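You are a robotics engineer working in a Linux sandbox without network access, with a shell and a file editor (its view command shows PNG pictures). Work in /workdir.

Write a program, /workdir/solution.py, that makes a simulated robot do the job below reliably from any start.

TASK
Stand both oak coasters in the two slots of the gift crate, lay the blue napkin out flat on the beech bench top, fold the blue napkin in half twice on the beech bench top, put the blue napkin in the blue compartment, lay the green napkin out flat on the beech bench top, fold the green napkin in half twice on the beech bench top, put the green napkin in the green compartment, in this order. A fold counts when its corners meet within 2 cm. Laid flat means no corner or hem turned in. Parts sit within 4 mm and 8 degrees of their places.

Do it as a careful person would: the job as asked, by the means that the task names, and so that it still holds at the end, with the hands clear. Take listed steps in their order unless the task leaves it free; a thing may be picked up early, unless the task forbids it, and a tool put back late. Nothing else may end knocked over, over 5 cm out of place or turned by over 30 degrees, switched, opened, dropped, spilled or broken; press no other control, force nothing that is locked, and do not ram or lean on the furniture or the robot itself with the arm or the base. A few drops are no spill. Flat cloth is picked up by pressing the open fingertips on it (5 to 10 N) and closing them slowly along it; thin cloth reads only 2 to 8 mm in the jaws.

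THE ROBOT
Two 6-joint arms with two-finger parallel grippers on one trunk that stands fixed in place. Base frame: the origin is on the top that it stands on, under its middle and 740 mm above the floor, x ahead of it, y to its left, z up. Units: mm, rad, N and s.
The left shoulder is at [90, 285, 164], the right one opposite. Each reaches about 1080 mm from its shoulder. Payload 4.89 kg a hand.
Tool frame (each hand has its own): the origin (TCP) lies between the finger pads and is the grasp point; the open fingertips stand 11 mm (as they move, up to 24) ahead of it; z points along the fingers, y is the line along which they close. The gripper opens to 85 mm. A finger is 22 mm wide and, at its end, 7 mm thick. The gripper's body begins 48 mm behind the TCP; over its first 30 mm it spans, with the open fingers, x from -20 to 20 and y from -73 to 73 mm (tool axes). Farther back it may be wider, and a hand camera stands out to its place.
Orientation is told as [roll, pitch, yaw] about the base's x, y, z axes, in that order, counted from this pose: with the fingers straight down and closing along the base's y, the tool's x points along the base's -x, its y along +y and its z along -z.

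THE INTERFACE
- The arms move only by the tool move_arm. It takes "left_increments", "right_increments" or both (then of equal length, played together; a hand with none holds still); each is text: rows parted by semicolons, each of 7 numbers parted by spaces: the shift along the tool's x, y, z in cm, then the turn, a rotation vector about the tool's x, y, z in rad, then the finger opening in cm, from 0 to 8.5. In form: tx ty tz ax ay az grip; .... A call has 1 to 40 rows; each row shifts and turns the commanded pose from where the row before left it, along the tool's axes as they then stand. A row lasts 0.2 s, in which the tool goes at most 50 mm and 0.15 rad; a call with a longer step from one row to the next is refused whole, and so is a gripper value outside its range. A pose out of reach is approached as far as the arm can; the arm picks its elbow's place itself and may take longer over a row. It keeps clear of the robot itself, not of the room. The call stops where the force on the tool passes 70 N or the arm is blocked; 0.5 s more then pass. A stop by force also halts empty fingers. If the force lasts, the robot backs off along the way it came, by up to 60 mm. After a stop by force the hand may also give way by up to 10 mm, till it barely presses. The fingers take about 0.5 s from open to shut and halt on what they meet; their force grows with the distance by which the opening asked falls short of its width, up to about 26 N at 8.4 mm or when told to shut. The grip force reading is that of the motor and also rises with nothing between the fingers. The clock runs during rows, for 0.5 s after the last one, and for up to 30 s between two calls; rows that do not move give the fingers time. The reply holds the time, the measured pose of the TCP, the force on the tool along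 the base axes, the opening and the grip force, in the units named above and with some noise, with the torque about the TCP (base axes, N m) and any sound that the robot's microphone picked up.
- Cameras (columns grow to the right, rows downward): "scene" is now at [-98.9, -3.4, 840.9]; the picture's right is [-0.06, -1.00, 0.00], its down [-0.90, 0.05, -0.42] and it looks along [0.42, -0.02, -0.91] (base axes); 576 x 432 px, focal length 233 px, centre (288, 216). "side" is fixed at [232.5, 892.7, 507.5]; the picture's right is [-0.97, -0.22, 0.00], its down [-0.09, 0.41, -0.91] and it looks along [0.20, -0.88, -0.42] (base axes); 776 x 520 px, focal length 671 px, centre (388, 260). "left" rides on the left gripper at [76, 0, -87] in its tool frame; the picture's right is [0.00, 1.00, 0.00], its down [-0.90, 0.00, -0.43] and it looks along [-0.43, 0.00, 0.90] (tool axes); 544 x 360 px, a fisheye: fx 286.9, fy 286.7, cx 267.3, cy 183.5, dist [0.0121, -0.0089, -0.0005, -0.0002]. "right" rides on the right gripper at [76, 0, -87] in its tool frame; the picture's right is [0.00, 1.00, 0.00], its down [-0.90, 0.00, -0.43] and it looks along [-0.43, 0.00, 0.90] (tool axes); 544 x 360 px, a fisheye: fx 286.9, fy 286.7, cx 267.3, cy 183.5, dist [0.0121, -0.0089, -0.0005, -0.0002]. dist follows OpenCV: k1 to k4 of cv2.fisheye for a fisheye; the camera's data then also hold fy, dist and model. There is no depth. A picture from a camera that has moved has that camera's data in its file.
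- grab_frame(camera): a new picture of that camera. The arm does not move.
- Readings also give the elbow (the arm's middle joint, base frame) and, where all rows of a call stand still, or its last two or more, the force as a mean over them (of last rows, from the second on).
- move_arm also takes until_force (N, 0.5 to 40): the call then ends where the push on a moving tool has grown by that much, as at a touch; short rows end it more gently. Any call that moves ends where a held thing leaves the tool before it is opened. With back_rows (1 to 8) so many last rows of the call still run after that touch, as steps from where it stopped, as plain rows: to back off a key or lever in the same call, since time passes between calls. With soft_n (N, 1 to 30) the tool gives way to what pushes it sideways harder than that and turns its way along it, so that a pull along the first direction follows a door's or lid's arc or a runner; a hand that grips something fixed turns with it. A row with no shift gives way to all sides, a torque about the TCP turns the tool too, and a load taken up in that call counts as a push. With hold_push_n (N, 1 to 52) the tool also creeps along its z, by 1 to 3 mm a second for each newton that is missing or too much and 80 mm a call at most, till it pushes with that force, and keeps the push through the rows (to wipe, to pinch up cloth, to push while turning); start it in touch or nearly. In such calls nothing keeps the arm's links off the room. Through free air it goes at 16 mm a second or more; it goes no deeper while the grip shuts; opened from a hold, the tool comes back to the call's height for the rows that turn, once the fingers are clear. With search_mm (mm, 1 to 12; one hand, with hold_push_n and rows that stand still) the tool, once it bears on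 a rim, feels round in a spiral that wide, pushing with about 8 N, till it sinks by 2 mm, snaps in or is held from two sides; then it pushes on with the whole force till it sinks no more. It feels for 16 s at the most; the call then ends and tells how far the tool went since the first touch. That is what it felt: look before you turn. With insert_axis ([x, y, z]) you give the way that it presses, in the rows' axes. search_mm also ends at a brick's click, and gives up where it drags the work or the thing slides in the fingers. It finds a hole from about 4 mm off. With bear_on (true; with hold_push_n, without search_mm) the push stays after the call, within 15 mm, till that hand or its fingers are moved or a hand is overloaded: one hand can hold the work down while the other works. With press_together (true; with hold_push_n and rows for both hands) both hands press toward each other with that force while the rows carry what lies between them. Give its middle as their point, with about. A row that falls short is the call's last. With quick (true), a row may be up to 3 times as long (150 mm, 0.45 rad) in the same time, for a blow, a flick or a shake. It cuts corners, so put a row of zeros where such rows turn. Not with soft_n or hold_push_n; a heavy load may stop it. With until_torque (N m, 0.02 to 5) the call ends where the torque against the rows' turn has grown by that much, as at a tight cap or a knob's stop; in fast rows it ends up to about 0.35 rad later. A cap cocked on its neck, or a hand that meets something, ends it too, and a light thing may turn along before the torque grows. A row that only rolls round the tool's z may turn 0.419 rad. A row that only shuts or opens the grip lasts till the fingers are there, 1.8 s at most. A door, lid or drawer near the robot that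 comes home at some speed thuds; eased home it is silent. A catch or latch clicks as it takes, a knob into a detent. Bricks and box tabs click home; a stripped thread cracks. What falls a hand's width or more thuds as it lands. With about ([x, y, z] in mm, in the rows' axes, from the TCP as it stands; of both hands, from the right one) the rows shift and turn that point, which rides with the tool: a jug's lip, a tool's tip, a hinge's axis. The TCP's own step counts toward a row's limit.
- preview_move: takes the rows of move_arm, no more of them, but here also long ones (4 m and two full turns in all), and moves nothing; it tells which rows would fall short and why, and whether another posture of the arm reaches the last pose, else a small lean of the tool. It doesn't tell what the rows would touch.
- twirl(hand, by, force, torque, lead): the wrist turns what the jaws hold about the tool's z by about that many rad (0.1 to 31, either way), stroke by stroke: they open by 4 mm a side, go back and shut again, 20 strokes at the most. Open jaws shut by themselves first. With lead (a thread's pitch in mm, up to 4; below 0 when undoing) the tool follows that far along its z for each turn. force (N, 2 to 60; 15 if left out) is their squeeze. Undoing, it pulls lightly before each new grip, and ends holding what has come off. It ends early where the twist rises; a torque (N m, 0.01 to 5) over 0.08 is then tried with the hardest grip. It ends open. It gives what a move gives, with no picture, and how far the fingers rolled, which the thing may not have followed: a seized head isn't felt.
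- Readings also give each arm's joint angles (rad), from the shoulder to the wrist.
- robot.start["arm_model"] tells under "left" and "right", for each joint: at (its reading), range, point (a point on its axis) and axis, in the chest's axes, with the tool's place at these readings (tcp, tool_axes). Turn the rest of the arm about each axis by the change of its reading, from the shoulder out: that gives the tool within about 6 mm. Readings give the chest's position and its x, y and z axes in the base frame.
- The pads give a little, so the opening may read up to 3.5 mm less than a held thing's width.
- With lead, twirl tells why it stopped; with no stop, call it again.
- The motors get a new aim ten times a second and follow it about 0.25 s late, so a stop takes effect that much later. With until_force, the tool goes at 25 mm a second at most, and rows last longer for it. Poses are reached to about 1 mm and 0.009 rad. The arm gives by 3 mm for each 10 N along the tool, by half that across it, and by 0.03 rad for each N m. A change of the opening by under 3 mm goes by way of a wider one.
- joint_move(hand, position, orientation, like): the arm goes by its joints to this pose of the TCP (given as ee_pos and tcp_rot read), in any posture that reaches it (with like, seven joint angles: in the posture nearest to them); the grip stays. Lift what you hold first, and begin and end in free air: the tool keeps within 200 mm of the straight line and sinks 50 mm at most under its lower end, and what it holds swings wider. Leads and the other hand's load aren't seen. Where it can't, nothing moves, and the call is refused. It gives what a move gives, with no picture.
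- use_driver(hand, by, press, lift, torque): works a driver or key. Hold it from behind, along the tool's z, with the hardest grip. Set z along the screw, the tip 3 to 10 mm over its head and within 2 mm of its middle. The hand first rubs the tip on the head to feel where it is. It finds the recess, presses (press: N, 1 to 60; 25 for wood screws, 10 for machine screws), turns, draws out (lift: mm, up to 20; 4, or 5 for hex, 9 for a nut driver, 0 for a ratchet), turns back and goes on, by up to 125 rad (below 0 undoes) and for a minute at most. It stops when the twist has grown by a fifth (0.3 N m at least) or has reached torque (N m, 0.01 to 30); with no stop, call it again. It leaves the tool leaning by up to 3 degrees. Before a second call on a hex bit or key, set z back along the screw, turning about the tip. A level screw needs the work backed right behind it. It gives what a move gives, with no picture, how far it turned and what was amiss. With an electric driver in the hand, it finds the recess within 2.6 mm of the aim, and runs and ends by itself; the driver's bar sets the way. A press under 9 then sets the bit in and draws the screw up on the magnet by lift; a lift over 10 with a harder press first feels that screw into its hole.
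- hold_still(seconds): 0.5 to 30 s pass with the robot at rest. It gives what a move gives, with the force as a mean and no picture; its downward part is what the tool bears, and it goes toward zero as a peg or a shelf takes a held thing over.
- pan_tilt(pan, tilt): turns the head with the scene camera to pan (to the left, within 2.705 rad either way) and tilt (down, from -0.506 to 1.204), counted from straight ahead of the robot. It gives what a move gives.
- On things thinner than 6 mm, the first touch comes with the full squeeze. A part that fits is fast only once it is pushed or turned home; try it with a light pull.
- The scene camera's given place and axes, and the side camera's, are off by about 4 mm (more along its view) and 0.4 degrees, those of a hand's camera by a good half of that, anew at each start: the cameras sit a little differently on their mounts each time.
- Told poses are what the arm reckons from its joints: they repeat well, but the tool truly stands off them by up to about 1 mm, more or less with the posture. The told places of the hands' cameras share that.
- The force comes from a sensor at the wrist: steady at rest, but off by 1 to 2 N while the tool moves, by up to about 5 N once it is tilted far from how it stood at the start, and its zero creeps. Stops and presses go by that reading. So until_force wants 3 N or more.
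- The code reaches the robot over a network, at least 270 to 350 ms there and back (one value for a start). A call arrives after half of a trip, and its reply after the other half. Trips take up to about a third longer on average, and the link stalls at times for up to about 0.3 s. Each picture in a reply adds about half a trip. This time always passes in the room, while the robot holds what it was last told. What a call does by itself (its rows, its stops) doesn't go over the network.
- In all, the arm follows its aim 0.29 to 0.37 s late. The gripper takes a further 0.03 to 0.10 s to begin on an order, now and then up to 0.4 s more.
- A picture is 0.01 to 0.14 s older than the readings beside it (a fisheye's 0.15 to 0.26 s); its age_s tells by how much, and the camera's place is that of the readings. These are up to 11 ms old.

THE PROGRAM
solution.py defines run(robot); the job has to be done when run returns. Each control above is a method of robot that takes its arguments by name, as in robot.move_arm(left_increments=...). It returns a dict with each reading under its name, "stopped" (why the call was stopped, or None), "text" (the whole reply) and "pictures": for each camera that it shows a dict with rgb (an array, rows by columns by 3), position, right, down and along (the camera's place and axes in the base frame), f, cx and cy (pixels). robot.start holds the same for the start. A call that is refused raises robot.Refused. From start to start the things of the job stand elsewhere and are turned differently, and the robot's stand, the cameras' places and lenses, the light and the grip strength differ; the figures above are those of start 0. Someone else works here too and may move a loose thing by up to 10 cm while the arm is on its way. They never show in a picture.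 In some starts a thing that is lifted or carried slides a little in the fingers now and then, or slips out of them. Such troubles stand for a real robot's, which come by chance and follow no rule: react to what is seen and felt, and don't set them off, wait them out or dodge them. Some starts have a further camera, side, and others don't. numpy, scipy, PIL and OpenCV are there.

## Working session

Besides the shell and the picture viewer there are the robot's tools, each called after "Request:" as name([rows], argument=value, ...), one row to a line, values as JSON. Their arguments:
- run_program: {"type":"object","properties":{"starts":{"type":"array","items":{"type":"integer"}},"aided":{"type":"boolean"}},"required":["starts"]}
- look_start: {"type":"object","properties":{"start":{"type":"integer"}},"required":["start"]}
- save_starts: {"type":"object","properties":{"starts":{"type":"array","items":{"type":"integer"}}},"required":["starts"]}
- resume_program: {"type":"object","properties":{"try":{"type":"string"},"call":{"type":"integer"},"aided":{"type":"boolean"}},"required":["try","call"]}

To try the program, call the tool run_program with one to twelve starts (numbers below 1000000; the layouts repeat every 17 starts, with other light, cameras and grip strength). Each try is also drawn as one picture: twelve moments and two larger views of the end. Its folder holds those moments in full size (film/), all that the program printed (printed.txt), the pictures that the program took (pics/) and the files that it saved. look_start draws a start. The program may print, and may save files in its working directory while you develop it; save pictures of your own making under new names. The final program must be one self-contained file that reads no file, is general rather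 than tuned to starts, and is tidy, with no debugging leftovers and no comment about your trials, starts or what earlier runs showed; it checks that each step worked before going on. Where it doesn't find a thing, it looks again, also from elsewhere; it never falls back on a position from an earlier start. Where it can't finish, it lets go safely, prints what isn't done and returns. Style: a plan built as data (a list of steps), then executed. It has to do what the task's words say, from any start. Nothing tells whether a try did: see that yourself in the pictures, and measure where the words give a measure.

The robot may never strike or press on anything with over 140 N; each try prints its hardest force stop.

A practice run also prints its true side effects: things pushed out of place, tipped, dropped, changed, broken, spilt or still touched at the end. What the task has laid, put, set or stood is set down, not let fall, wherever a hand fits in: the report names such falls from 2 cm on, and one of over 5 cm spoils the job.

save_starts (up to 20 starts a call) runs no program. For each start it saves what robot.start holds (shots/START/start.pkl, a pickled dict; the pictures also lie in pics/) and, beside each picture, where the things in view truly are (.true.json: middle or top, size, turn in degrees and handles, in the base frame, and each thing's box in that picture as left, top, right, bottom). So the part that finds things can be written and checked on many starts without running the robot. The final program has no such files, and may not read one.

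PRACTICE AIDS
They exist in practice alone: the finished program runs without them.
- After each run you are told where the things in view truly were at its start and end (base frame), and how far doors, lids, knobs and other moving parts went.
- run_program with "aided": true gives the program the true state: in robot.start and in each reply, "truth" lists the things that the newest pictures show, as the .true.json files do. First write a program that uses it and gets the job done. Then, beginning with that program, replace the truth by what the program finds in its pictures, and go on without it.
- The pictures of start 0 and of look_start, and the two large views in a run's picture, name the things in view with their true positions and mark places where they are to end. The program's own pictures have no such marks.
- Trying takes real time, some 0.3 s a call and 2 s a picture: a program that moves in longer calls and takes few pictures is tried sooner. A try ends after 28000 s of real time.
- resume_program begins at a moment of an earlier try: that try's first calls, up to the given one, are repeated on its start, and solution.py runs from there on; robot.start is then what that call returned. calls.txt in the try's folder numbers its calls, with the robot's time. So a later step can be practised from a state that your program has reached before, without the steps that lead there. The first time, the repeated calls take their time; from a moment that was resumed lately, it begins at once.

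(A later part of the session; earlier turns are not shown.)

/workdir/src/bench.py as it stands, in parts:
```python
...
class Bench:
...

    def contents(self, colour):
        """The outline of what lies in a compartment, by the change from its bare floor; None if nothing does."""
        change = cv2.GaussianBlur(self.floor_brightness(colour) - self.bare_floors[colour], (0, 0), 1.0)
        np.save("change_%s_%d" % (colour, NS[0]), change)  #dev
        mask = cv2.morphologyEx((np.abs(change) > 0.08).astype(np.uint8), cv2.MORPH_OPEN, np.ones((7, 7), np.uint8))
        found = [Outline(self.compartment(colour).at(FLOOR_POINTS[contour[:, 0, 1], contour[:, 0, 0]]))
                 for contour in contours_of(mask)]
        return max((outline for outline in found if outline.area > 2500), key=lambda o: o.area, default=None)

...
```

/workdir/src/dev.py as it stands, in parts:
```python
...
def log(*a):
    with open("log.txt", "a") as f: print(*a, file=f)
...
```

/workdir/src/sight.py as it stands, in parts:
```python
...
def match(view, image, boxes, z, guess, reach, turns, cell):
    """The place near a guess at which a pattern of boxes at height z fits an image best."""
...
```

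```bash
cd /workdir; cat src/sight.py; cat tools/crop.py tools/build.py; grep -E "ACT|seen|TROUBLE|ASTRAY|STOP|hems|tip " runs/017_start34/log.txt | cut -c1-260
```

```text
from geo import *  #src
# ---------------------------------------------------------------- seeing cloth

def log_colours(view):
    """Brightness, redness and blueness as logarithms, counted from those of the bench."""
    r, g, b = cv2.split(np.log(cv2.GaussianBlur(view.rgb.astype(np.float32), (0, 0), 0.6) + 4))
    colours = np.dstack([g, r - g, b - g])
    wood = colours[(r - b > 0.35) & (r - b < 1.0) & (r - g > 0.1) & (r - g < 0.36) & (g > np.percentile(g, 40))]
    return colours - np.median(wood if len(wood) > 500 else colours.reshape(-1, 3), axis=0)


def colour_mask(view, colour, zoom=1):
    """Where a picture, enlarged by zoom, shows blue or green."""
    smooth = cv2.GaussianBlur(view.rgb.astype(np.float32), (0, 0), 0.7)
    r, g, b = cv2.split(cv2.resize(smooth, None, fx=zoom, fy=zoom, interpolation=cv2.INTER_LINEAR))
    if colour == "blue":
        mask = (b > 1.1 * r + 4) & (b > 1.03 * g + 2)
    else:
        mask = (g > r + 2) & (g > 1.12 * b + 3)
    return cv2.morphologyEx(mask.astype(np.uint8), cv2.MORPH_OPEN, np.ones((3, 3), np.uint8))


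def contours_of(mask):
    contours, _ = cv2.findContours(mask, cv2.RETR_EXTERNAL, cv2.CHAIN_APPROX_NONE)
    return [contour for contour in contours if len(contour) > 40]


# A convex corner of an outline; doubt is near 0 for a crisp right angle.
Corner = namedtuple("Corner", "index tip inward doubt")


class Outline:
    """The edge of a cloth on the bench, counter-clockwise in steps of 2 mm."""

    def __init__(self, points):
        if cross(points, np.roll(points, -1, 0)).sum() < 0:
            points = points[::-1]
        for _ in range(2):
            points = (np.roll(points, 1, 0) + points + np.roll(points, -1, 0)) / 3
        ring = np.vstack([points, points[:1]])
        way = np.r_[0, np.cumsum(np.linalg.norm(np.diff(ring, axis=0), axis=1))]
        marks = np.arange(0, way[-1], 2.0)
        self.points = np.stack([np.interp(marks, way, ring[:, k]) for k in range(2)], 1)
        self.polygon = self.points.astype(np.float32)
        moments = cv2.moments(self.polygon)
        self.area = moments["m00"]
        self.middle = np.array([moments["m10"], moments["m01"]]) / max(self.area, 1e-9)

    def stretch(self, first, last):
        count = len(self.points)
        return self.points[(first + np.arange((last - first) % count + 1)) % count]

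    def depth(self, point):
        """How far a point lies inside (negative: outside)."""
        return cv2.pointPolygonTest(self.polygon, (float(point[0]), float(point[1])), True)

    def box(self):
        """The corners, counter-clockwise, of the smallest rectangle round it."""
        corners = cv2.boxPoints(cv2.minAreaRect(self.polygon)).astype(float)
        return corners if cross(corners[1] - corners[0], corners[2] - corners[1]) > 0 else corners[::-1]

    def quad(self):
        """The corners, counter-clockwise, where lines through its four sides meet."""
        corners = self.box()
        for _ in range(2):
            lines = []
            for a, b in sides(corners):
                along, off = (self.points - a) @ (b - a) / length(b - a) ** 2, cross(unit(b - a), self.points - a)
                side = (along > 0.14) & (along < 0.86) & (off < 35)
                if side.sum() < 8:
                    return self.box()
                lines.append(fit_line(self.points[side])[:2])
            corners = np.array([meeting(*lines[k - 1], *lines[k]) for k in range(4)])
        return corners

    def dents(self, corners):
        """For each side of a quad, how far the cloth falls short of it at the worst, its corners included."""
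        return np.array([max(-self.depth(point) for point in np.linspace(a, b, 15)) for a, b in sides(corners)])

    def corners(self):
        p = self.points
        back, on = np.roll(p, 9, 0) - p, np.roll(p, -9, 0) - p
        angles = np.arctan2(cross(on, back), (on * back).sum(1)) % (2 * np.pi)
        sharpest = angles <= ndimage.minimum_filter1d(angles, 17, mode="wrap")
        found = []
        for i in np.nonzero(sharpest & (angles < np.radians(145)))[0]:
            a, u, rough_a = fit_line(self.stretch(i - 16, i - 3)[::-1])
            b, v, rough_b = fit_line(self.stretch(i + 3, i + 16))
            if abs(cross(u, v)) > 0.2:
                meet = meeting(a, u, b, v)
                blunt = np.linalg.norm(self.stretch(i - 4, i + 4) - meet, axis=1).min()
                skew = abs(np.degrees(np.arccos(u @ v)) - 88)
                doubt = skew / 12 + (max(blunt - 2, 0) + 2 * (rough_a + rough_b)) / 2.5
                found.append(Corner(i, meet if blunt < 6 else p[i], unit(u + v), doubt))
        return found

    def hems(self):
        """Stretches from corner to corner that may be a whole hem, each with the doubt that it is one."""
        corners, found = self.corners(), []
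        for a in corners:
            for b in corners:
                span = length(b.tip - a.tip)
                if SIDE - 55 < span < SIDE + 13:
                    bow = np.abs(cross(unit(b.tip - a.tip), self.stretch(a.index, b.index) - a.tip)).max()
                    better, worse = sorted([a.doubt, b.doubt])
                    found.append((better + min(worse, 6) / 2 + bow / 8 + max(SIDE - 5 - span, 0) / 15, a.tip, b.tip))
        return found


def patches(view, mask, colour, z):
    """Outlines of the parts of a colour mask, at twice the picture's size, that lie at height z; teal is not blue."""
    blueness, found = log_colours(view)[..., 2], []
    for contour in contours_of(mask):
        filled = cv2.drawContours(np.zeros_like(mask), [contour], 0, 1, -1)[::2, ::2] > 0
        points = view.on_level((contour[:, 0] - 0.5) / 2, z)
        if filled.any() and np.abs(points).max() < 1200 and (colour != "blue" or np.median(blueness[filled]) > 0.41):
            found.append(Outline(points))
    return [outline for outline in found if outline.area > 2500]


def silhouette(view, backdrop, colour):
    """Where a hanging napkin may be: its colour, or, as grazing light bleaches it, a change from the backdrop."""
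    rows, columns = np.indices(view.rgb.shape[:2])
    source = backdrop.project(view.pos + 1500 * view.rays(np.stack([columns, rows], -1))).astype(np.float32)
    before = cv2.remap(backdrop.rgb, source, None, cv2.INTER_LINEAR, borderMode=cv2.BORDER_REPLICATE)
    before, now = (np.log(cv2.GaussianBlur(rgb.astype(np.float32), (0, 0), 0.7) + 12) for rgb in (before, view.rgb))
    coloured = colour_mask(view, colour) > 0
    now -= np.median((now - before)[~coloured & (before.max(-1) < np.log(250))], axis=0)
    near = np.ones((3, 3), np.uint8)
    change = np.maximum(cv2.erode(before, near) - now, now - cv2.dilate(before, near)).max(-1)
    changed = (change > 0.16) & (ndimage.distance_transform_edt(~coloured) < 45)
    mask = cv2.morphologyEx((changed | coloured).astype(np.uint8), cv2.MORPH_CLOSE, np.ones((5, 7), np.uint8))
    return cv2.dilate(mask, np.ones((3, 9), np.uint8))


def carve(shots):
    """The points that all silhouettes allow, counted from the hold and in axes that turn with the holding hand."""
    span = np.arange(-135.0, 136.0, 3.0)
    cells = grid(span, span, -np.arange(90.0, 360.0, 3.0))
    points = cells.reshape(-1, 3)
    left = np.arange(len(points))
    for view, mask, hold, yaw in shots:
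        pixels = np.round(view.project(hold + points[left] @ spin(yaw).T)).astype(int)
        pixels = np.clip(pixels, 0, np.array(mask.shape[::-1]) - 1)
        left = left[mask[pixels[:, 1], pixels[:, 0]] > 0]
    solid = np.zeros(len(points), bool)
    solid[left] = True
    labels, count = ndimage.label(solid.reshape(cells.shape[:3]), np.ones((3, 3, 3)))
    return points[labels.ravel() == 1 + np.bincount(labels.ravel())[1:].argmax()] if count else points[:0]


# ---------------------------------------------------------------- seeing the crate and the coasters

def mirrored(*boxes):
    """Boxes (x, y, length, width, weight) together with their mirror images in both axes."""
    return [(sx * x, sy * y, *rest) for x, y, *rest in boxes for sx in (1, -1) for sy in (1, -1)]


FLOOR_PATTERN = [box for colour, own in (("green", np.array([1, 0])), ("blue", np.array([0, 1]))) for box in (
    (0, COMPARTMENT_Y[colour], 150, 150, own / 150 ** 2), (0, COMPARTMENT_Y[colour], 220, 216, -own / 220 ** 2 / 2))]
BLOCK_PATTERN = mirrored((65.5, SLOT_Y, 37, 11.7, 1 / 1200), (65.5, SLOT_Y, 47, 21.7, -1 / 2830),
                         (87, 110, 6, 160, -1 / 4800), (87, 110, 14, 160, 1 / 11200))
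EDGE_PATTERN = [(-2.5, 0, 86, 10, 1.6 / 860), (-2.5, 0, 98, 22, -0.6 / 860)]  # its far chamfer is out of sight


def draw_pattern(boxes, half, cell):
    """The sum of weighted boxes as an array that is centred on the origin."""
    marks = [np.arange(-n, n + 1) * cell for n in np.ceil(half / cell)]
    pattern = 0.0
    for x, y, long, wide, weight in boxes:
        cover = [np.clip((size / 2 - np.abs(m - mid)) / cell + 0.5, 0, 1)
                 for m, mid, size in zip(marks, (x, y), (long, wide))]
        pattern = pattern + np.outer(*cover)[..., None] * np.atleast_1d(weight) * cell ** 2
    return pattern.astype(np.float32)


def peak(values, index):
    """The place of a maximum between samples."""
    if not 0 < index < len(values) - 1:
        return float(index)
    before, top, after = values[index - 1:index + 2]
    return index + 0.5 * (before - after) / min(before - 2 * top + after, -1e-9)


def match(view, image, boxes, z, guess, reach, turns, cell):
    """The place near a guess at which a pattern of boxes at height z fits an image best."""
    half = np.max([(abs(x) + long / 2, abs(y) + wide / 2) for x, y, long, wide, _ in boxes], axis=0)
    pattern = draw_pattern(boxes, half, cell)
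    steps = np.ceil(np.broadcast_to(reach, 2) / cell)
    points = grid(*[np.arange(-n, n + 1) * cell for n in np.ceil(half / cell) + steps])
    found = []
    for turn in turns:
        frame = Place(guess.middle, guess.yaw + turn)
        scores = cv2.matchTemplate(view.sample(image, frame.at(points), z), pattern, cv2.TM_CCORR)
        i, j = np.unravel_index(scores.argmax(), scores.shape)
        shift = (np.array([peak(scores[:, j], i), peak(scores[i], j)]) - steps) * cell
        found.append(Place(frame.at(shift), frame.yaw, float(scores[i, j])))
    scores = np.array([place.score for place in found])
    best = found[scores.argmax()]
    turn = np.interp(peak(scores, scores.argmax()), range(len(turns)), turns)
    return Place(best.middle, guess.yaw + turn, best.score)


def spot_crate(view, guess, reach, turns):
    """The crate's rough place, by the colours of its two compartments."""
    floors = np.dstack([colour_mask(view, colour) for colour in ("green", "blue")]).astype(np.float32)
    return match(view, floors, FLOOR_PATTERN, (RIM_TOP + FLOOR_TOP) / 2, guess, reach, turns, 5.0)


def measure_crate(view, guess):
    """The crate's exact place, by the pale blocks at the ends of its slots and by its dark rim."""
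    brightness = np.clip(log_colours(view)[..., 0], -0.9, 0.0)
    rough = match(view, brightness, BLOCK_PATTERN, RIM_TOP, guess, (25, 11), degrees_within(9, 1.5), 1.5)
    return match(view, brightness, BLOCK_PATTERN, RIM_TOP, rough, 3, degrees_within(1.2, 0.4), 0.5)


def find_edge(view, likeness, guess, reach, turns):
    """The top edge of an upright coaster, given how much each pixel looks like it."""
    rough = match(view, likeness, EDGE_PATTERN, COASTER_TOP, guess, reach, turns, 2.5)
    return match(view, likeness, EDGE_PATTERN, COASTER_TOP, rough, 6, degrees_within(6, 1.5), 0.8)
import sys,glob,os
from PIL import Image, ImageDraw
# crop.py cols scale x0,y0,x1,y1 run_start:pattern ...
cols,sc=int(sys.argv[1]),float(sys.argv[2]); box=[int(a) for a in sys.argv[3].split(',')]
ims=[]
for a in sys.argv[4:]:
    r,p=a.split(':'); n,s=r.split('_')
    for f in sorted(glob.glob('/workdir/runs/%s_start%s/snaps/*%s*.png'%(n,s,p))):
        i=Image.open(f).convert('RGB').crop(box); i=i.resize((int(i.width*sc),int(i.height*sc)),Image.LANCZOS)
        ImageDraw.Draw(i).text((3,3),f.split('/')[3].split('start')[1]+' '+os.path.basename(f)[:-4],fill=(255,0,255)); ims.append(i)
w,h=ims[0].size
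W=Image.new('RGB',(w*cols,h*((len(ims)+cols-1)//cols)))
for k,i in enumerate(ims): W.paste(i,((k%cols)*w,(k//cols)*h))
W.save('/workdir/view/a.png')
import sys,re
# build.py [final] [devrun file]: concatenates src into solution.py
final='final' in sys.argv
extra=[a for a in sys.argv[1:] if a.endswith('.py')]
parts=['geo']+([] if final else ['dev'])+['motion','sight','bench','coasters','napkin','plan']
out=[]
for p in parts+([] if final else ['devrun']):
    lines=[]
    for l in open(extra[0] if p=='devrun' and extra else '/workdir/src/%s.py'%p).read().rstrip('\n').split('\n'):
        if l.endswith('#src') or l.endswith('#dev' if final else '#final'): continue
        lines.append(re.sub(r'\s+#final$','',l))
    out.append('\n'.join(lines))
open('/workdir/solution.py','w').write('\n\n\n'.join(out)+'\n')
compile(open('/workdir/solution.py').read(),'solution.py','exec')
print('built',sum(o.count('\n')+3 for o in out),'lines')
ACT find the crate t 0.0 call 0
ACT stand a coaster in the right slot t 16.3 call 7
ACT stand a coaster in the left slot t 85.3 call 51
ACT look the bench over t 128.4 call 75
seen area 0.23 quad [[340, -267], [511, -347], [518, -244], [387, -195]] sides [189. 103. 140.  86.] dents [20. 20. 19. 19.] t 150.7  TRUE [([[453,-302,1],[528,-297,2],[520,-264,9],[360,-245,1]],0.23,60.0)]
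ACT lay the blue napkin out flat t 150.7 call 86
hems []  lays 0
tip 1.7 right [ 379.5 -251.3] yaw 1.53
take: length 255 tip [-30.8 -48.4] spot [-37.9  -1.3]
seen area 0.59 quad [[68, 63], [93, -167], [274, -100], [176, 140]] sides [232. 194. 259. 132.] dents [30. 30. 12. 13.] t 218.8  TRUE [([[91,95,10],[174,132,1],[276,-105,1],[136,-76,15]],0.59,19.0)]
ACT lay the blue napkin out flat t 218.8 call 114
hems [(1.2, [[153.0, 98.0], [236.0, -97.0]])]  lays 0
seen area 0.95 quad [[96, -66], [338, -79], [358, 170], [108, 164]] sides [243. 249. 250. 231.] dents [4. 7. 7. 2.] t 254.6  TRUE [([[89,-67,2],[103,166,1],[356,169,2],[337,-82,5]],0.94,14.0)]
ACT lay the blue napkin out flat t 254.6 call 125
hems [(1.4, [[117.0, -35.0], [320.0, -46.0]]), (1.5, [[308.0, -56.0], [325.0, 152.0]])] square lays 1
seen area 0.97 quad [[93, 73], [102, -166], [348, -162], [344, 84]] sides [239. 247. 246. 252.] dents [2. 4. 4. 4.] t 292.1  TRUE [([[96,-167,6],[90,74,1],[343,84,2],[347,-168,1]],0.96,14.0)]
ACT lay the blue napkin out flat t 292.1 call 136
hems [(0.9, [[114.0, 42.0], [325.0, 51.0]]), (1.2, [[312.0, 63.0], [316.0, -143.0]])] square lays 2
seen area 0.89 quad [[87, -51], [338, -60], [348, 156], [100, 176]] sides [251. 215. 249. 227.] dents [4. 4. 3. 3.] t 331.6  TRUE [([[84,-49,7],[98,178,1],[351,156,1],[336,-65,2]],0.87,22.0)]
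ACT lay the blue napkin out flat t 331.6 call 147
hems [(0.8, [[108.0, -19.0], [319.0, -27.0]]), (2.1, [[117.0, 142.0], [326.0, 125.0]])] square lays 3
seen area 0.75 quad [[97, -61], [351, -61], [348, 124], [100, 126]] sides [254. 185. 248. 187.] dents [5. 5. 0. 4.] t 371.5  TRUE [([[90,101,4],[97,-64,1],[350,-62,1],[342,83,2]],0.74,25.0)]
ACT lay the blue napkin out flat t 371.5 call 158
tip 0.4 left [321.3  96.7] yaw -0.79
take: length 285 tip [-26.5   8.5] spot [-69.5 -20.1]
seen area 0.58 quad [[93, -112], [180, -164], [288, 60], [121, 152]] sides [101. 248. 191. 265.] dents [8. 8. 6. 3.] t 433.8  TRUE [([[215,-56,7],[176,-163,1],[286,65,1],[125,169,3]],0.58,27.0)]
ACT lay the blue napkin out flat t 433.8 call 186
hems [(2.6, [[155.0, -126.0], [246.0, 59.0]])]  lays 0
seen area 0.86 quad [[94, -156], [352, -163], [367, 47], [129, 65]] sides [259. 210. 239. 223.] dents [11.  3.  5. 11.] t 469.6  TRUE [([[124,66,1],[102,-156,2],[356,-166,1],[375,45,2]],0.85,20.0)]
ACT lay the blue napkin out flat t 469.6 call 197
hems [(2.0, [[146.0, 31.0], [345.0, 16.0]]), (4.7, [[322.0, -141.0], [334.0, 29.0]])] square lays 1
seen area 0.96 quad [[95, -88], [348, -86], [349, 155], [102, 154]] sides [252. 241. 247. 242.] dents [5. 6. 6. 5.] t 505.1  TRUE [([[99,159,1],[96,-87,5],[349,-87,1],[354,151,1]],0.95,10.0)]
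ACT fold the blue napkin in half t 505.1 call 208
seen area 0.49 quad [[94, 54], [92, -66], [350, -62], [348, 56]] sides [120. 258. 118. 254.] dents [3. 3. 6. 6.] t 532.9  TRUE [([[94,56,1],[91,34,1],[347,41,1],[350,53,1]],0.48,15.0)]
ACT fold the blue napkin in half again t 532.9 call 217
TROUBLE fold the blue napkin in half again the pinch did not catch the cloth
seen area 0.49 quad [[97, -70], [342, -70], [351, 46], [96, 63]] sides [244. 116. 256. 133.] dents [ 8.  9. 10. 10.] t 561.1  TRUE [([[100,58,1],[91,29,1],[349,33,1],[351,40,1]],0.49,27.0)]
ACT fold the blue napkin in half again t 561.1 call 225
TROUBLE fold the blue napkin in half again the pinch did not catch the cloth
seen area 0.49 quad [[98, 59], [102, -76], [345, -70], [351, 49]] sides [135. 243. 119. 253.] dents [10.  9. 13. 13.] t 596.1  TRUE [([[101,55,1],[96,27,1],[353,34,1],[344,45,1]],0.49,27.0)]
ACT lay the blue napkin out flat t 596.1 call 233
hems [(3.4, [[124.0, -35.0], [322.0, -41.0]])]  lays 2
seen area 0.49 quad [[104, -166], [355, -171], [355, -53], [98, -43]] sides [251. 118. 257. 123.] dents [4. 9. 9. 6.] t 635.3  TRUE [([[100,-45,1],[102,-90,1],[357,-61,1],[351,-54,1]],0.49,13.0)]
ACT lay the blue napkin out flat t 635.3 call 244
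tip 0.3 right [ 130.9 -141. ] yaw 2.40
take: length 222 tip [-21.7  12.8] spot [-68.2   0.9]
seen area 0.43 quad [[93, -154], [169, -164], [223, 89], [86, 109]] sides [ 78. 259. 138. 263.] dents [12. 15. 15. 13.] t 700.8  TRUE [([[156,-172,2],[176,-154,5],[196,100,1],[220,76,1]],0.43,22.0)]
ACT lay the blue napkin out flat t 700.8 call 272
hems []  lays 0
tip 1.8 left [118.6  71.4] yaw -2.50
take: length 243 tip [33.6  5. ] spot [46.9 16.5]
seen area 0.50 quad [[60, -66], [149, -135], [244, 72], [130, 195]] sides [113. 227. 168. 271.] dents [24. 13. 22. 24.] t 769.0  TRUE [([[161,-127,1],[185,-78,2],[175,178,1],[258,80,1]],0.5,31.0)]
ACT lay the blue napkin out flat t 769.0 call 300
hems [(3.6, [[140.0, -93.0], [218.0, 74.0]])]  lays 0
seen area 0.97 quad [[95, -165], [344, -167], [354, 75], [106, 80]] sides [249. 242. 249. 246.] dents [4. 3. 3. 4.] t 804.9  TRUE [([[98,-170,4],[101,79,1],[358,74,1],[348,-172,1]],0.95,10.0)]
ACT fold the blue napkin in half t 804.9 call 311
seen area 0.49 quad [[100, -59], [345, -62], [361, 55], [98, 64]] sides [246. 118. 263. 123.] dents [2. 8. 8. 7.] t 832.6  TRUE [([[98,58,1],[100,60,2],[359,52,1],[351,40,1]],0.49,16.0)]
ACT lay the blue napkin out flat t 832.6 call 320
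hems [(2.5, [[119.0, 26.0], [335.0, 19.0]])]  lays 1
seen area 0.57 quad [[129, -19], [318, -4], [382, 156], [99, 165]] sides [189. 172. 282. 186.] dents [47. 45. 22. 35.] t 871.9  TRUE [([[208,-36,1],[112,172,1],[361,160,2],[355,150,1]],0.57,32.0)]
ACT lay the blue napkin out flat t 871.9 call 331
hems []  lays 2
tip 0.3 right [201.8   5.1] yaw 0.11
take: length 288 tip [23.  33.5] spot [-32.1  35. ]
seen area 0.66 quad [[103, 112], [85, -179], [304, -40], [186, 153]] sides [291. 259. 226.  93.] dents [30. 30.  4.  1.] t 939.5  TRUE [([[98,-143,1],[199,24,1],[191,157,1],[308,-37,1]],0.66,21.0)]
ACT lay the blue napkin out flat t 939.5 call 359
hems [(3.1, [[174.0, 121.0], [267.0, -37.0]]), (4.0, [[104.0, -118.0], [272.0, -20.0]])]  lays 0
seen area 0.94 quad [[99, 163], [113, -76], [354, -79], [346, 165]] sides [239. 240. 244. 248.] dents [ 5. 12. 12.  6.] t 980.6  TRUE [([[346,-79,1],[111,-79,1],[102,170,1],[342,173,1]],0.92,13.0)]
ACT lay the blue napkin out flat t 980.6 call 370
hems [(2.1, [[132.0, 145.0], [144.0, -54.0]]), (2.9, [[119.0, 131.0], [326.0, 132.0]])] square lays 1
seen area 0.95 quad [[99, -162], [345, -167], [357, 76], [112, 82]] sides [246. 243. 246. 244.] dents [4. 9. 9. 4.] t 1021.8  TRUE [([[357,70,1],[353,-169,1],[102,-166,3],[109,80,1]],0.94,10.0)]
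ACT lay the blue napkin out flat t 1021.8 call 381
hems [(1.5, [[132.0, -144.0], [143.0, 60.0]]), (2.3, [[131.0, 49.0], [337.0, 45.0]])] square lays 2
seen area 0.90 quad [[102, 137], [110, -76], [349, -75], [345, 178]] sides [213. 239. 254. 247.] dents [ 4. 10. 10.  8.] t 1064.5  TRUE [([[344,-76,1],[107,-80,1],[91,133,1],[341,177,1]],0.89,16.0)]
ACT lay the blue napkin out flat t 1064.5 call 392
hems [(2.4, [[313.0, 158.0], [317.0, -56.0]]), (3.1, [[130.0, -44.0], [329.0, -44.0]])] square lays 3
seen area 0.74 quad [[109, -120], [360, -124], [359, 60], [112, 65]] sides [251. 184. 247. 185.] dents [2. 2. 3. 3.] t 1102.0  TRUE [([[356,-108,3],[362,62,1],[113,67,1],[113,-78,2]],0.74,22.0)]
ACT lay the blue napkin out flat t 1102.0 call 403
tip 0.5 left [332.   32.6] yaw -0.80
take: length 288 tip [  0.1 -13.7] spot [-38.3 -13. ]
```

```bash
cd /workdir; cat > tools/brief.py <<'EOF'
import sys,glob,re
# brief.py 'runglob' : one line for each action
for d in sorted(glob.glob('/workdir/runs/'+sys.argv[1])):
    print('==',d.split('/')[-1])
    line=''
    for l in open(d+'/log.txt'):
        l=l.strip()
        if l.startswith('ACT'):
            if 'napkin' not in l: continue
            if line: print(line)
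            kind='F2' if 'again' in l else 'F1' if 'fold' in l else 'PUT' if 'put' in l else 'lay'
            line='%s %s c%s'%(kind,l.split(' t ')[1].split('.')[0],l.split()[-1])
        elif l.startswith('tip '): line+=' SHAKE'
        elif l.startswith('take:'): line+=' len'+l.split()[2]
        elif l.startswith(('pinched','taken')): line+=' p'+'/'.join(re.findall(r' o([\d.]+)',l))
        elif l.startswith('seen'):
            m=re.match(r'seen area ([\d.]+) quad .* sides \[(.*?)\] dents \[(.*?)\].*TRUE (.*)',l)
            tr=eval(m.group(4))
            t=''
            if tr and len(tr[0][0])==4:
                import numpy as np
                c=np.array(tr[0][0]); t=' T %.2f top%d z%s'%(tr[0][1],tr[0][2],''.join('%d,'%z for z in c[:,2]))
                if line.startswith('F1'): t+=' gaps %d %d'%tuple(sorted([np.linalg.norm(c[i]-c[j]) for i in range(4) for j in range(i)])[:2])
                if line.startswith(('F2','PUT')): t+=' gap %d'%max([np.linalg.norm(c[i]-c[j]) for i in range(4) for j in range(i)])
            line+=' -> a%s s%s d%d%s'%(m.group(1),'/'.join(m.group(2).replace('.','').split()),max(float(x) for x in m.group(3).split()),t)
        elif l.startswith('contents'): line+=' '+l[:230]
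        elif l.startswith('TROUBLE'): line+=' TROUBLE:'+l[-36:]
        elif l.startswith(('ASTRAY','STOP','CRASH','LETGO','END')): line+=' '+l[:70]
        elif l.startswith('BACK'): line+=' BACK'
        elif l.startswith('DONE') and 'napkin' in l: line+=' OK'
    print(line)
EOF
python3 tools/brief.py '017_*'
```

```text
== 017_start34
 -> a0.23 s189/103/140/86 d20 T 0.23 top60 z1,2,9,1,
lay 150 c86 SHAKE p7.6 len255 p2.4/2.4 -> a0.59 s232/194/259/132 d30 T 0.59 top19 z10,1,1,15,
lay 218 c114 p1.9/1.9 -> a0.95 s243/249/250/231 d7 T 0.94 top14 z2,1,2,5,
lay 254 c125 p1.9/6.5 -> a0.97 s239/247/246/252 d4 T 0.96 top14 z6,1,2,1,
lay 292 c136 p1.9/1.9 -> a0.89 s251/215/249/227 d4 T 0.87 top22 z7,1,1,2,
lay 331 c147 p1.9/6.5 -> a0.75 s254/185/248/187 d5 T 0.74 top25 z4,1,1,2,
lay 371 c158 SHAKE p1.6 len285 p1.6/1.9 -> a0.58 s101/248/191/265 d8 T 0.58 top27 z7,1,1,3,
lay 433 c186 p1.9/2.4 -> a0.86 s259/210/239/223 d11 T 0.85 top20 z1,2,1,2,
lay 469 c197 p1.9/1.9 -> a0.96 s252/241/247/242 d6 T 0.95 top10 z1,5,1,1, OK
F1 505 c208 p2.4/1.9 -> a0.49 s120/258/118/254 d6 T 0.48 top15 z1,1,1,1, gaps 12 22 OK
F2 532 c217 p2.7/2.4 TROUBLE:in the pinch did not catch the cloth -> a0.49 s244/116/256/133 d10 T 0.49 top27 z1,1,1,1, gap 260
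F2 561 c225 p2.7/4.3 TROUBLE:in the pinch did not catch the cloth -> a0.49 s135/243/119/253 d13 T 0.49 top27 z1,1,1,1, gap 257 BACK
lay 596 c233 p3.2/5.9 -> a0.49 s251/118/257/123 d9 T 0.49 top13 z1,1,1,1,
lay 635 c244 SHAKE p2.4 len222 p1.9/2.4 -> a0.43 s78/259/138/263 d15 T 0.43 top22 z2,5,1,1,
lay 700 c272 SHAKE p1.9 len243 p1.9/2.4 -> a0.50 s113/227/168/271 d24 T 0.50 top31 z1,2,1,1,
lay 769 c300 p1.9/1.9 -> a0.97 s249/242/249/246 d4 T 0.95 top10 z4,1,1,1, OK
F1 804 c311 p1.9/1.9 -> a0.49 s246/118/263/123 d8 T 0.49 top16 z1,2,1,1, gaps 3 14 BACK
lay 832 c320 p8.1/6.5 -> a0.57 s189/172/282/186 d47 T 0.57 top32 z1,1,2,1,
lay 871 c331 SHAKE p1.6 len288 p1.9/1.6 -> a0.66 s291/259/226/93 d30 T 0.66 top21 z1,1,1,1,
lay 939 c359 p9.7/5.7 -> a0.94 s239/240/244/248 d12 T 0.92 top13 z1,1,1,1,
lay 980 c370 p1.9/1.9 -> a0.95 s246/243/246/244 d9 T 0.94 top10 z1,1,3,1,
lay 1021 c381 p1.9/1.9 -> a0.90 s213/239/254/247 d10 T 0.89 top16 z1,1,1,1,
lay 1064 c392 p1.9/1.9 -> a0.74 s251/184/247/185 d3 T 0.74 top22 z3,1,1,2,
lay 1102 c403 SHAKE p1.6 len288 p1.6/1.6 END 4 t 1171.8
== 017_start35
 -> a0.23 s191/103/138/86 d21 T 0.23 top60 z1,2,9,1,
lay 151 c86 SHAKE p2.0 len294 p1.6/2.0 -> a0.76 s257/177/251/196 d4 T 0.74 top25 z4,1,1,2,
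lay 218 c114 p1.6/2.0 -> a0.94 s235/252/235/251 d6 T 0.92 top16 z1,1,1,1,
lay 267 c125 p2.0/2.0 -> a0.98 s247/244/254/245 d4 T 0.95 top10 z1,1,3,1, OK
F1 310 c136 p1.6/2.0 -> a0.50 s254/114/262/124 d12 T 0.49 top25 z1,1,2,1, gaps 16 31 BACK
lay 342 c145 p2.0/2.3 -> a0.50 s122/253/119/261 d11 T 0.49 top25 z1,11,1,1,
lay 378 c158 SHAKE p8.5 len249 p2.0/2.0 -> a0.59 s275/131/241/169 d22 T 0.57 top21 z1,1,3,1,
lay 450 c186 p1.6/2.9 -> a0.59 s171/261/122/253 d15 T 0.58 top21 z1,1,2,1,
lay 492 c199 p2.9/4.8 -> a0.59 s261/128/252/168 d18 T 0.57 top17 z1,1,1,1,
lay 530 c210 p2.0/2.3 -> a0.57 s258/131/252/154 d13 T 0.56 top18 z6,1,1,1,
lay 566 c223 SHAKE p2.0 len258 p2.0/2.0 -> a0.54 s145/257/127/252 d18 T 0.52 top20 z6,1,3,1,
lay 634 c251 p8.8/2.0 -> a0.93 s253/220/254/243 d22 T 0.90 top18 z2,11,10,1,
lay 671 c262 p6.4/1.6 -> a0.94 s254/231/253/229 d17 T 0.90 top20 z4,5,2,1,
lay 708 c273 p2.0/1.6 -> a0.90 s253/221/254/221 d17 T 0.86 top16 z5,3,1,1,
lay 750 c284 p2.0/2.0 -> a0.70 s180/253/168/257 d17 T 0.68 top25 z1,4,3,11,
lay 783 c295 SHAKE p2.3 len252 p2.3/2.0 -> a0.58 s115/253/180/254 d14 T 0.56 top31 z1,2,14,16,
lay 849 c323 p8.5/2.0 -> a0.93 s214/258/248/249 d15 T 0.90 top15 z1,6,3,15,
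lay 900 c334 ASTRAY left [308.9  47.6  26.9] [309.5  47.5  35.1] t: 906.3 ASTRAY right [101.4  23.9  26.9] [101.4  24.1  45.6] t: 906.3 p1.2/2.0 -> a0.93 s258/226/246/243 d17 T 0.90 top16 z1,1,1,13,
lay 942 c345 p2.0/2.0 -> a0.86 s222/242/223/248 d13 T 0.84 top25 z1,3,1,6,
lay 980 c356 p2.0/2.3 -> a0.75 s258/189/242/191 d15 T 0.72 top17 z2,5,10,7,
lay 1014 c367 SHAKE p1.6 len324 p1.6/2.0 -> a0.53 s90/195/207/345 d38 T 0.53 top17 z12,4,5,8,
lay 1082 c395 SHAKE p2.0 len264 p2.0/2.0 END 4 t 1153.7
== 017_start36
 TROUBLE:ght slot the left hand lost its hold -> a0.22 s188/100/133/86 d21 T 0.23 top60 z1,2,9,1,
lay 124 c60 SHAKE p6.0 len249 p2.5/2.0 -> a0.56 s234/182/259/120 d32 T 0.56 top20 z5,1,1,17,
lay 193 c88 p2.0/2.0 -> a0.98 s251/234/251/256 d4 T 0.98 top11 z2,1,1,5,
lay 230 c99 p2.0/6.0 -> a0.97 s250/249/232/253 d5 T 0.96 top9 z1,1,1,1,
lay 269 c110 p2.0/2.0 -> a0.94 s250/236/233/249 d6 T 0.93 top13 z1,1,2,1,
lay 316 c121 p2.0/2.0 -> a0.74 s253/180/248/190 d3 T 0.75 top23 z5,2,1,1,
lay 357 c132 SHAKE p2.5 len282 p2.0/2.5 -> a0.64 s268/238/257/93 d19 T 0.63 top38 z1,1,1,1,
lay 429 c160 p2.0/2.0 -> a0.93 s232/241/244/248 d8 T 0.92 top15 z1,4,1,1,
lay 477 c171 p10.0/2.0 -> a0.94 s232/242/244/252 d9 T 0.93 top14 z3,4,1,1,
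lay 515 c182 p2.5/2.0 -> a0.88 s256/254/235/199 d10 T 0.88 top21 z1,2,1,1,
lay 556 c193 p6.5/2.0 -> a0.78 s210/247/191/243 d9 T 0.76 top19 z9,1,1,4,
lay 595 c204 p2.0/7.5 STOP stopped in row 4 (left hand): the held thing left the tool; the c TROUBLE:out flat the left hand lost its hold -> a0.73 s229/188/254/198 d10 T 0.73 top25 z11,1,1,4,
lay 622 c211 SHAKE p2.0 len252 p2.0/2.0 -> a0.59 s207/188/263/135 d13 T 0.59 top24 z3,2,16,1,
lay 689 c239 p2.5/2.0 -> a0.78 s215/244/186/248 d11 T 0.76 top16 z6,1,4,1,
lay 731 c250 p9.5/6.5 -> a0.70 s179/242/178/249 d9 T 0.69 top25 z1,1,6,1,
lay 772 c261 p2.0/2.0 -> a0.86 s232/239/206/258 d16 T 0.85 top17 z1,1,1,9,
lay 806 c272 p10.0/8.8 -> a0.77 s251/185/252/198 d6 T 0.74 top25 z2,2,1,11,
lay 840 c283 p8.5/2.5 -> a0.93 s252/241/253/223 d11 T 0.92 top13 z3,3,3,1,
lay 880 c294 p8.0/6.5 STOP stopped in row 5 (right hand): the held thing left the tool; the  TROUBLE:ut flat the right hand lost its hold -> a0.40 s170/122/132/292 d31 T 0.41 top32 z15,1,1,1,
lay 925 c306 SHAKE p2.5 len234 p2.5/2.5 -> a0.35 s246/109/232/84 d27 T 0.35 top31 z5,1,1,7,
lay 991 c334 SHAKE p6.8 len231 p2.5/2.5 -> a0.35 s234/95/245/97 d19 T 0.35 top33 z6,1,1,7,
lay 1066 c362 p7.2/8.0 END 4 t 1109.5
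== 017_start37
 STOP stopped in row 4 (left hand): the held thing left the tool; the c TROUBLE:ght slot the left hand lost its hold -> a0.22 s188/94/126/94 d19 T 0.23 top60 z1,2,9,1,
lay 153 c80 SHAKE p2.4 len249 p2.4/2.4 -> a0.34 s266/110/213/80 d18 T 0.34 top34 z34,1,2,2,
lay 216 c108 p2.4/2.1 -> a0.29 s252/64/264/84 d14 T 0.31 top29 z23,1,1,9,
lay 258 c121 SHAKE p2.1 len234 p2.1/2.4 -> a0.57 s234/135/240/160 d8 T 0.57 top25 z14,1,7,1,
lay 328 c149 p2.1/2.1 -> a0.89 s243/222/243/244 d13 T 0.89 top11 z1,1,4,2,
lay 369 c160 p2.1/2.1 -> a0.86 s234/217/246/229 d9 T 0.86 top17 z2,1,3,1,
lay 414 c171 p2.4/7.5 -> a0.78 s238/208/246/197 d9 T 0.79 top17 z2,1,2,1,
lay 453 c182 p8.1/2.7 -> a0.64 s255/175/233/159 d14 T 0.64 top29 z7,1,4,3,
lay 492 c193 SHAKE p1.5 len297 p2.4/1.5 -> a0.58 s254/211/254/211 d116 T 0.59 top24 z3,1,1,1,
lay 562 c221 p2.4/2.1 -> a0.81 s243/210/246/205 d7 T 0.81 top14 z11,1,1,1,
lay 597 c232 p8.7/2.4 TROUBLE:out flat the left hand lost its hold -> a0.30 s294/137/191/48 d8 T 0.33 top44 z4,1,1,2,
lay 644 c246 SHAKE p7.5 len288 p1.5/2.1 -> a0.90 s228/249/249/232 d30 T 0.88 top31 z31,17,3,3,
lay 712 c274 p8.4/2.1 -> a0.92 s248/241/241/230 d8 T 0.92 top15 z1,1,2,4,
lay 750 c285 p2.1/2.4 -> a0.90 s215/254/244/239 d7 T 0.91 top20 z1,1,2,1,
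lay 786 c296 p8.7/2.1 -> a0.88 s220/247/229/244 d10 T 0.88 top20 z1,2,2,1,
lay 820 c307 p8.7/2.4 -> a0.76 s247/177/250/209 d7 T 0.76 top20 z1,1,1,5,
lay 855 c318 SHAKE p2.4 len264 p1.5/2.4 -> a0.74 s275/247/238/129 d12 T 0.74 top23 z1,5,3,1,
lay 921 c346 p1.5/9.9 -> a0.91 s227/238/242/251 d6 T 0.91 top15 z1,2,1,5,
lay 960 c357 p2.1/2.4 -> a0.90 s236/256/244/217 d8 T 0.90 top13 z1,5,2,4,
lay 995 c368 p7.2/2.1 -> a0.86 s246/221/246/217 d7 T 0.87 top18 z1,5,3,5,
lay 1036 c379 p7.2/2.4 -> a0.78 s209/249/191/246 d12 T 0.78 top24 z3,9,1,1,
lay 1075 c390 p2.1/6.9 END 4 t 1116.2
== 017_start39
 -> a0.22 s189/104/130/81 d22 T 0.23 top60 z1,2,7,1,
lay 217 c140 SHAKE p4.9 TROUBLE:and did not catch the hanging napkin -> a0.29 s186/91/182/107 d20 T 0.30 top47 z1,1,1,1,
lay 311 c189 SHAKE p2.4 len237 p2.4/1.9 -> a0.30 s265/104/222/52 d17 T 0.30 top35 z16,1,5,1,
lay 375 c217 p6.5/2.4 -> a0.21 s277/54/242/51 d11 T 0.23 top32 z3,1,1,1,
lay 419 c230 p5.1/1.9 -> a0.31 s278/93/227/78 d13 T 0.33 top24 z1,1,1,1,
lay 456 c241 p5.1/1.9 -> a0.29 s253/84/267/58 d21 T 0.29 top27 z5,1,1,6,
lay 497 c254 SHAKE p5.1 len285 p1.6/1.6 -> a0.90 s232/237/259/232 d23 T 0.88 top16 z2,15,1,1,
lay 565 c282 p1.6/2.4 -> a0.90 s234/250/232/235 d14 T 0.87 top19 z1,7,1,1,
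lay 606 c293 p1.9/7.3 -> a0.92 s247/213/250/256 d15 T 0.90 top25 z1,7,2,1,
lay 646 c304 p1.9/7.6 -> a0.88 s256/193/251/248 d11 T 0.86 top21 z2,10,5,1,
lay 683 c315 p1.9/1.9 -> a0.74 s252/185/251/186 d9 T 0.74 top24 z3,11,2,6,
lay 716 c326 SHAKE p5.1 len252 p0.0/2.4 len306 p1.9/2.4 -> a0.57 s239/171/254/122 d14 T 0.57 top24 z2,10,1,1,
lay 818 c370 p1.9/1.9 -> a0.91 s226/253/238/239 d13 T 0.89 top20 z2,13,8,13,
lay 854 c381 p1.9/1.9 -> a0.89 s231/243/221/245 d8 T 0.86 top24 z3,11,1,13,
lay 890 c392 p9.7/5.9 -> a0.96 s253/246/244/238 d5 T 0.94 top12 z3,12,3,11,
lay 929 c403 p1.9/1.9 -> a0.79 s200/248/197/250 d12 T 0.77 top25 z1,1,4,9,
lay 971 c414 p1.9/3.2 -> a0.92 s249/239/251/218 d5 T 0.89 top16 z1,1,6,1,
lay 1005 c425 p1.9/1.9 -> a0.88 s250/218/247/226 d11 T 0.87 top13 z1,1,2,1,
lay 1041 c436 ASTRAY left [101.8 -21.6  26.9] [101.8 -22.3  46.1] t: 1046.3 ASTRAY right [312.  -29.   26.9] [311.8 -28.5  34.9] t: 1046.3 p1.6/2.4 -> a0.91 s251/243/254/212 d9 T 0.89 top19 z1,1,3,1,
lay 1073 c447 p1.9/1.9 END 4 t 1119.6
== 017_start41
 -> a0.23 s193/106/135/83 d23 T 0.23 top60 z1,2,9,1,
lay 118 c62 SHAKE p2.0 len291 p8.4/2.0 -> a0.79 s254/221/247/176 d12 T 0.79 top20 z1,1,1,9,
lay 181 c90 p2.0/2.0 -> a0.92 s231/245/237/247 d6 T 0.93 top14 z2,1,1,9,
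lay 219 c101 p1.6/2.0 -> a0.92 s250/226/248/237 d6 T 0.93 top19 z1,1,1,3,
lay 254 c112 p1.6/1.6 -> a0.88 s251/217/245/230 d7 T 0.89 top18 z1,1,1,8,
lay 288 c123 p2.0/8.8 -> a0.73 s250/182/248/184 d4 T 0.74 top24 z2,1,1,2,
lay 321 c134 SHAKE p2.0 len309 p1.6/2.0 -> a0.65 s224/189/249/163 d12 T 0.66 top25 z6,6,1,3,
lay 388 c162 p2.0/2.0 -> a0.89 s234/236/227/250 d17 T 0.90 top16 z5,1,1,3,
lay 430 c173 p2.0/1.6 -> a0.75 s199/242/183/252 d18 T 0.74 top22 z5,1,1,1,
lay 467 c184 p2.0/6.8 -> a0.89 s242/224/251/234 d16 T 0.89 top16 z1,1,1,16,
lay 506 c195 p2.0/2.0 -> a0.73 s251/175/240/199 d17 T 0.75 top23 z7,11,2,14,
lay 541 c206 SHAKE p2.4 len282 p2.4/2.4 -> a0.39 s109/242/94/296 d22 T 0.39 top26 z9,15,3,1,
lay 611 c234 SHAKE p1.6 len303 p1.6/2.4 -> a0.32 s240/120/300/44 d20 T 0.34 top27 z1,27,3,13,
lay 675 c262 SHAKE p8.8 len216 p1.6/3.2 -> a0.30 s289/97/292/45 d24 T 0.32 top31 z1,21,3,1,
lay 747 c290 SHAKE p2.0 len294 p1.6/2.0 -> a0.42 s202/358/164/91 d40 T 0.43 top22 z9,20,13,1,
lay 811 c318 SHAKE p1.6 len312 p1.6/2.0 -> a0.69 s147/238/210/251 d3 T 0.69 top25 z25,17,1,8,
lay 881 c346 p1.6/1.6 -> a0.82 s237/221/250/203 d18 T 0.82 top21 z7,1,1,1,
lay 922 c357 p2.0/2.0 -> a0.90 s244/228/251/226 d19 T 0.90 top14 z3,1,1,2,
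lay 957 c368 p2.0/2.0 -> a0.79 s241/205/253/195 d19 T 0.79 top23 z4,1,1,9,
lay 991 c379 p2.4/2.4 -> a0.55 s251/132/247/142 d18 T 0.55 top26 z1,11,2,16,
lay 1025 c390 SHAKE p2.8 len261 p2.8/2.0 -> a0.50 s116/237/141/255 d17 T 0.51 top25 z1,12,1,9,
lay 1091 c418 p2.4/2.0 END 4 t 1127.8
== 017_start44
 -> a0.22 s188/90/123/95 d22 T 0.23 top60 z1,2,9,1,
lay 129 c68 SHAKE p2.0 len300 p1.7/2.0 -> a0.69 s273/265/256/127 d35 T 0.70 top27 z1,1,1,1,
lay 195 c96 p1.7/2.0 -> a0.78 s232/232/181/254 d22 T 0.81 top23 z8,1,1,1,
lay 245 c107 p2.0/1.7 -> a0.87 s224/229/246/243 d27 T 0.89 top18 z1,1,1,1,
lay 283 c118 p2.0/2.0 -> a0.82 s241/199/245/226 d24 T 0.85 top22 z1,1,1,1,
lay 334 c129 p1.7/2.0 -> a0.57 s270/123/229/170 d18 T 0.60 top24 z1,1,1,24,
lay 377 c140 SHAKE p2.3 len258 p2.0/2.3 -> a0.51 s134/229/135/253 d18 T 0.51 top25 z2,1,1,25,
lay 443 c168 p1.7/1.7 ASTRAY right [142.5 160.  265. ] [140.9 145.5 262.9] t: 473.9 -> a0.90 s224/243/238/245 d13 T 0.92 top14 z1,12,1,14,
lay 491 c179 p1.7/1.7 -> a0.89 s227/245/232/241 d9 T 0.91 top27 z1,8,6,27,
lay 540 c190 p1.7/1.7 -> a0.89 s246/232/243/222 d12 T 0.90 top13 z1,9,8,13,
lay 589 c201 p2.0/2.0 -> a0.72 s184/249/183/243 d6 T 0.73 top25 z4,2,1,1,
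lay 623 c212 SHAKE p2.6 len258 p1.7/2.3 -> a0.46 s247/137/240/101 d14 T 0.48 top33 z11,12,1,1,
lay 688 c240 p2.0/1.7 -> a0.43 s180/249/180/249 d106 T 0.46 top29 z1,18,1,1,
lay 739 c251 p2.3/5.0 -> a0.51 s185/250/185/250 d72 T 0.54 top19 z5,17,1,1,
lay 777 c262 p2.0/2.0 -> a0.48 s262/187/244/53 d13 T 0.51 top25 z6,11,1,1,
lay 822 c273 SHAKE p2.0 len255 p2.0/2.0 -> a0.38 s137/205/103/215 d18 T 0.40 top31 z2,15,1,1,
lay 887 c301 SHAKE p3.3 len240 p1.7/2.3 -> a0.45 s244/105/246/129 d20 T 0.47 top18 z5,16,1,1,
lay 960 c329 p2.6/2.0 -> a0.37 s242/84/242/104 d8 T 0.40 top21 z2,21,1,1,
lay 999 c342 p1.7/2.3 -> a0.52 s248/123/246/145 d19 T 0.54 top25 z1,16,1,1,
lay 1034 c353 p1.7/2.0 -> a0.83 s246/208/245/216 d5 T 0.85 top16 z6,1,1,1,
lay 1068 c364 ASTRAY left [ 89.3 -12.   40.9] [ 89.6 -11.1 107.2] t: 1071.9 ASTRAY right [292.2 -47.4  40.9] [291.6 -47.1  92.9] t: 1071.9 ASTRAY left [ 89.3 -12.   26.9] [ 89.7 -11.1 107.5] t: 1073.2 ASTRAY right [292.2 -47.4  26.9] [291.7 -47.3  88.7] t: 1073.2 p0.0/0.0 ASTRAY left [ 88.8 -12.3 130. ] [ 88.8 -12.3  86.1] t: 1083.5 ASTRAY right [291.8 -47.4 130. ] [291.6 -47.2  62.1] t: 1083.5 TROUBLE:at the pinch did not catch the cloth -> a0.83 s246/207/244/216 d4 T 0.85 top16 z6,1,1,1,
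lay 1091 c372 p1.7/2.0 END 4 t 1135.5
== 017_start45
 -> a0.23 s188/97/133/95 d21 T 0.23 top60 z1,2,9,1,
lay 157 c89 SHAKE p7.6 len249 p2.0/2.0 -> a0.63 s188/233/169/224 d32 T 0.62 top26 z1,1,1,1,
lay 228 c117 p1.7/1.7 -> a0.77 s245/200/247/190 d6 T 0.77 top21 z1,2,1,5,
lay 278 c128 p2.0/2.0 -> a0.84 s251/211/245/208 d7 T 0.84 top23 z1,1,1,5,
lay 314 c139 p1.7/6.7 -> a0.84 s252/239/254/179 d6 T 0.83 top24 z1,6,3,8,
lay 356 c150 SHAKE p2.0 len291 p1.7/2.0 -> a0.64 s244/241/244/241 d105 T 0.65 top28 z5,9,1,6,
lay 439 c178 p1.7/1.7 -> a0.90 s226/238/237/248 d7 T 0.91 top16 z7,1,1,5,
lay 491 c189 p8.1/1.7 -> a0.82 s212/248/201/247 d2 T 0.82 top25 z1,3,1,6,
lay 529 c200 p2.0/2.0 -> a0.91 s234/248/222/249 d6 T 0.91 top18 z4,4,1,4,
lay 571 c211 p1.7/1.7 -> a0.73 s185/249/181/250 d4 T 0.75 top23 z2,2,1,1,
lay 621 c222 SHAKE p2.0 len282 p2.5/2.0 -> a0.36 s137/322/155/126 d39 T 0.37 top23 z7,1,17,1,
lay 707 c250 SHAKE p2.0 len288 p2.0/3.1 -> a0.32 s263/108/234/74 d13 T 0.34 top35 z33,1,7,6,
lay 778 c278 SHAKE p2.0 len219 p2.0/2.0 -> a0.33 s139/151/115/281 d23 T 0.33 top31 z3,3,7,1,
lay 845 c306 SHAKE p2.8 len210 p2.0/2.5 -> a0.30 s128/149/250/135 d28 T 0.32 top40 z6,5,7,1,
lay 911 c334 SHAKE p1.7 len258 p1.7/1.7 -> a0.37 s323/177/154/87 d33 T 0.37 top37 z1,1,7,1,
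lay 983 c362 p1.7/7.6 STOP stopped in row 9 (right hand): the held thing left the tool; the  TROUBLE:ut flat the right hand lost its hold -> a0.35 s153/205/98/195 d21 T 0.36 top44 z1,9,1,1,
lay 1030 c375 SHAKE p2.0 len252 p3.6/2.0 -> a0.51 s248/169/234/104 d22 T 0.51 top27 z5,1,4,13,
lay 1097 c403 p1.7/1.7 END 4 t 1149.4
== 017_start49
 -> a0.23 s188/97/135/93 d21 T 0.23 top60 z1,2,9,1,
lay 239 c146 SHAKE p6.1 len246 p2.6/2.6 -> a0.44 s234/157/250/84 d19 T 0.45 top23 z16,1,1,2,
lay 309 c174 p3.5/1.9 -> a0.51 s295/227/111/180 d32 T 0.53 top30 z4,2,1,1,
lay 346 c185 p9.9/1.9 -> a0.43 s57/239/190/230 d13 T 0.46 top20 z2,1,1,1,
lay 385 c196 p8.0/1.9 -> a0.45 s301/212/396/85 d120 T 0.47 top31 z25,1,1,2,
lay 425 c207 SHAKE p5.8 len249 p2.9/1.6 -> a0.56 s306/233/226/56 d17 T 0.57 top27 z27,2,20,1,
lay 495 c235 p1.9/2.6 -> a0.89 s230/241/247/235 d18 T 0.89 top17 z1,17,1,1,
lay 532 c246 p1.9/1.9 -> a0.90 s243/248/232/232 d14 T 0.91 top16 z3,15,1,1,
lay 571 c257 p1.9/4.5 -> a0.85 s228/251/218/234 d12 T 0.87 top18 z1,15,1,1,
lay 610 c268 p2.6/2.6 -> a0.63 s169/241/161/244 d11 T 0.65 top25 z7,1,1,1,
lay 650 c279 SHAKE p1.6 len282 p1.6/1.6 -> a0.45 s329/94/115/234 d24 T 0.47 top24 z5,10,11,9,
lay 719 c307 p1.6/2.6 -> a0.76 s216/236/195/234 d15 T 0.77 top24 z19,1,12,9,
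lay 758 c318 p5.1/1.6 -> a0.77 s198/235/204/245 d12 T 0.77 top25 z7,1,9,8,
lay 799 c329 p1.9/4.8 -> a0.79 s230/238/186/252 d15 T 0.80 top22 z8,1,6,8,
lay 839 c340 p1.9/1.9 -> a0.70 s243/199/247/163 d8 T 0.72 top23 z9,3,1,5,
lay 879 c351 SHAKE p2.9 len255 p2.9/1.6 -> a0.71 s156/252/223/230 d20 T 0.72 top31 z1,1,6,1,
lay 947 c379 p1.9/2.6 -> a0.84 s203/249/224/243 d18 T 0.86 top25 z6,1,5,1,
lay 989 c390 p2.6/2.6 -> a0.71 s175/245/190/242 d16 T 0.71 top22 z5,1,7,5,
lay 1023 c401 ASTRAY right [103.6   0.5  40.9] [103.1  -0.4  49.8] t: 1028.2 ASTRAY left [281.7  15.5  26.9] [281.5  15.7  38. ] t: 1029.4 ASTRAY right [103.6   0.5  26.9] [103.1  -0.4  49.8] t: 1029.4 p0.0/0.0 TROUBLE:at the pinch did not catch the cloth -> a0.66 s161/244/178/245 d15 T 0.66 top23 z6,1,7,5,
lay 1055 c409 SHAKE p7.7 len228 p1.9/1.9 END 4 t 1122.0
```

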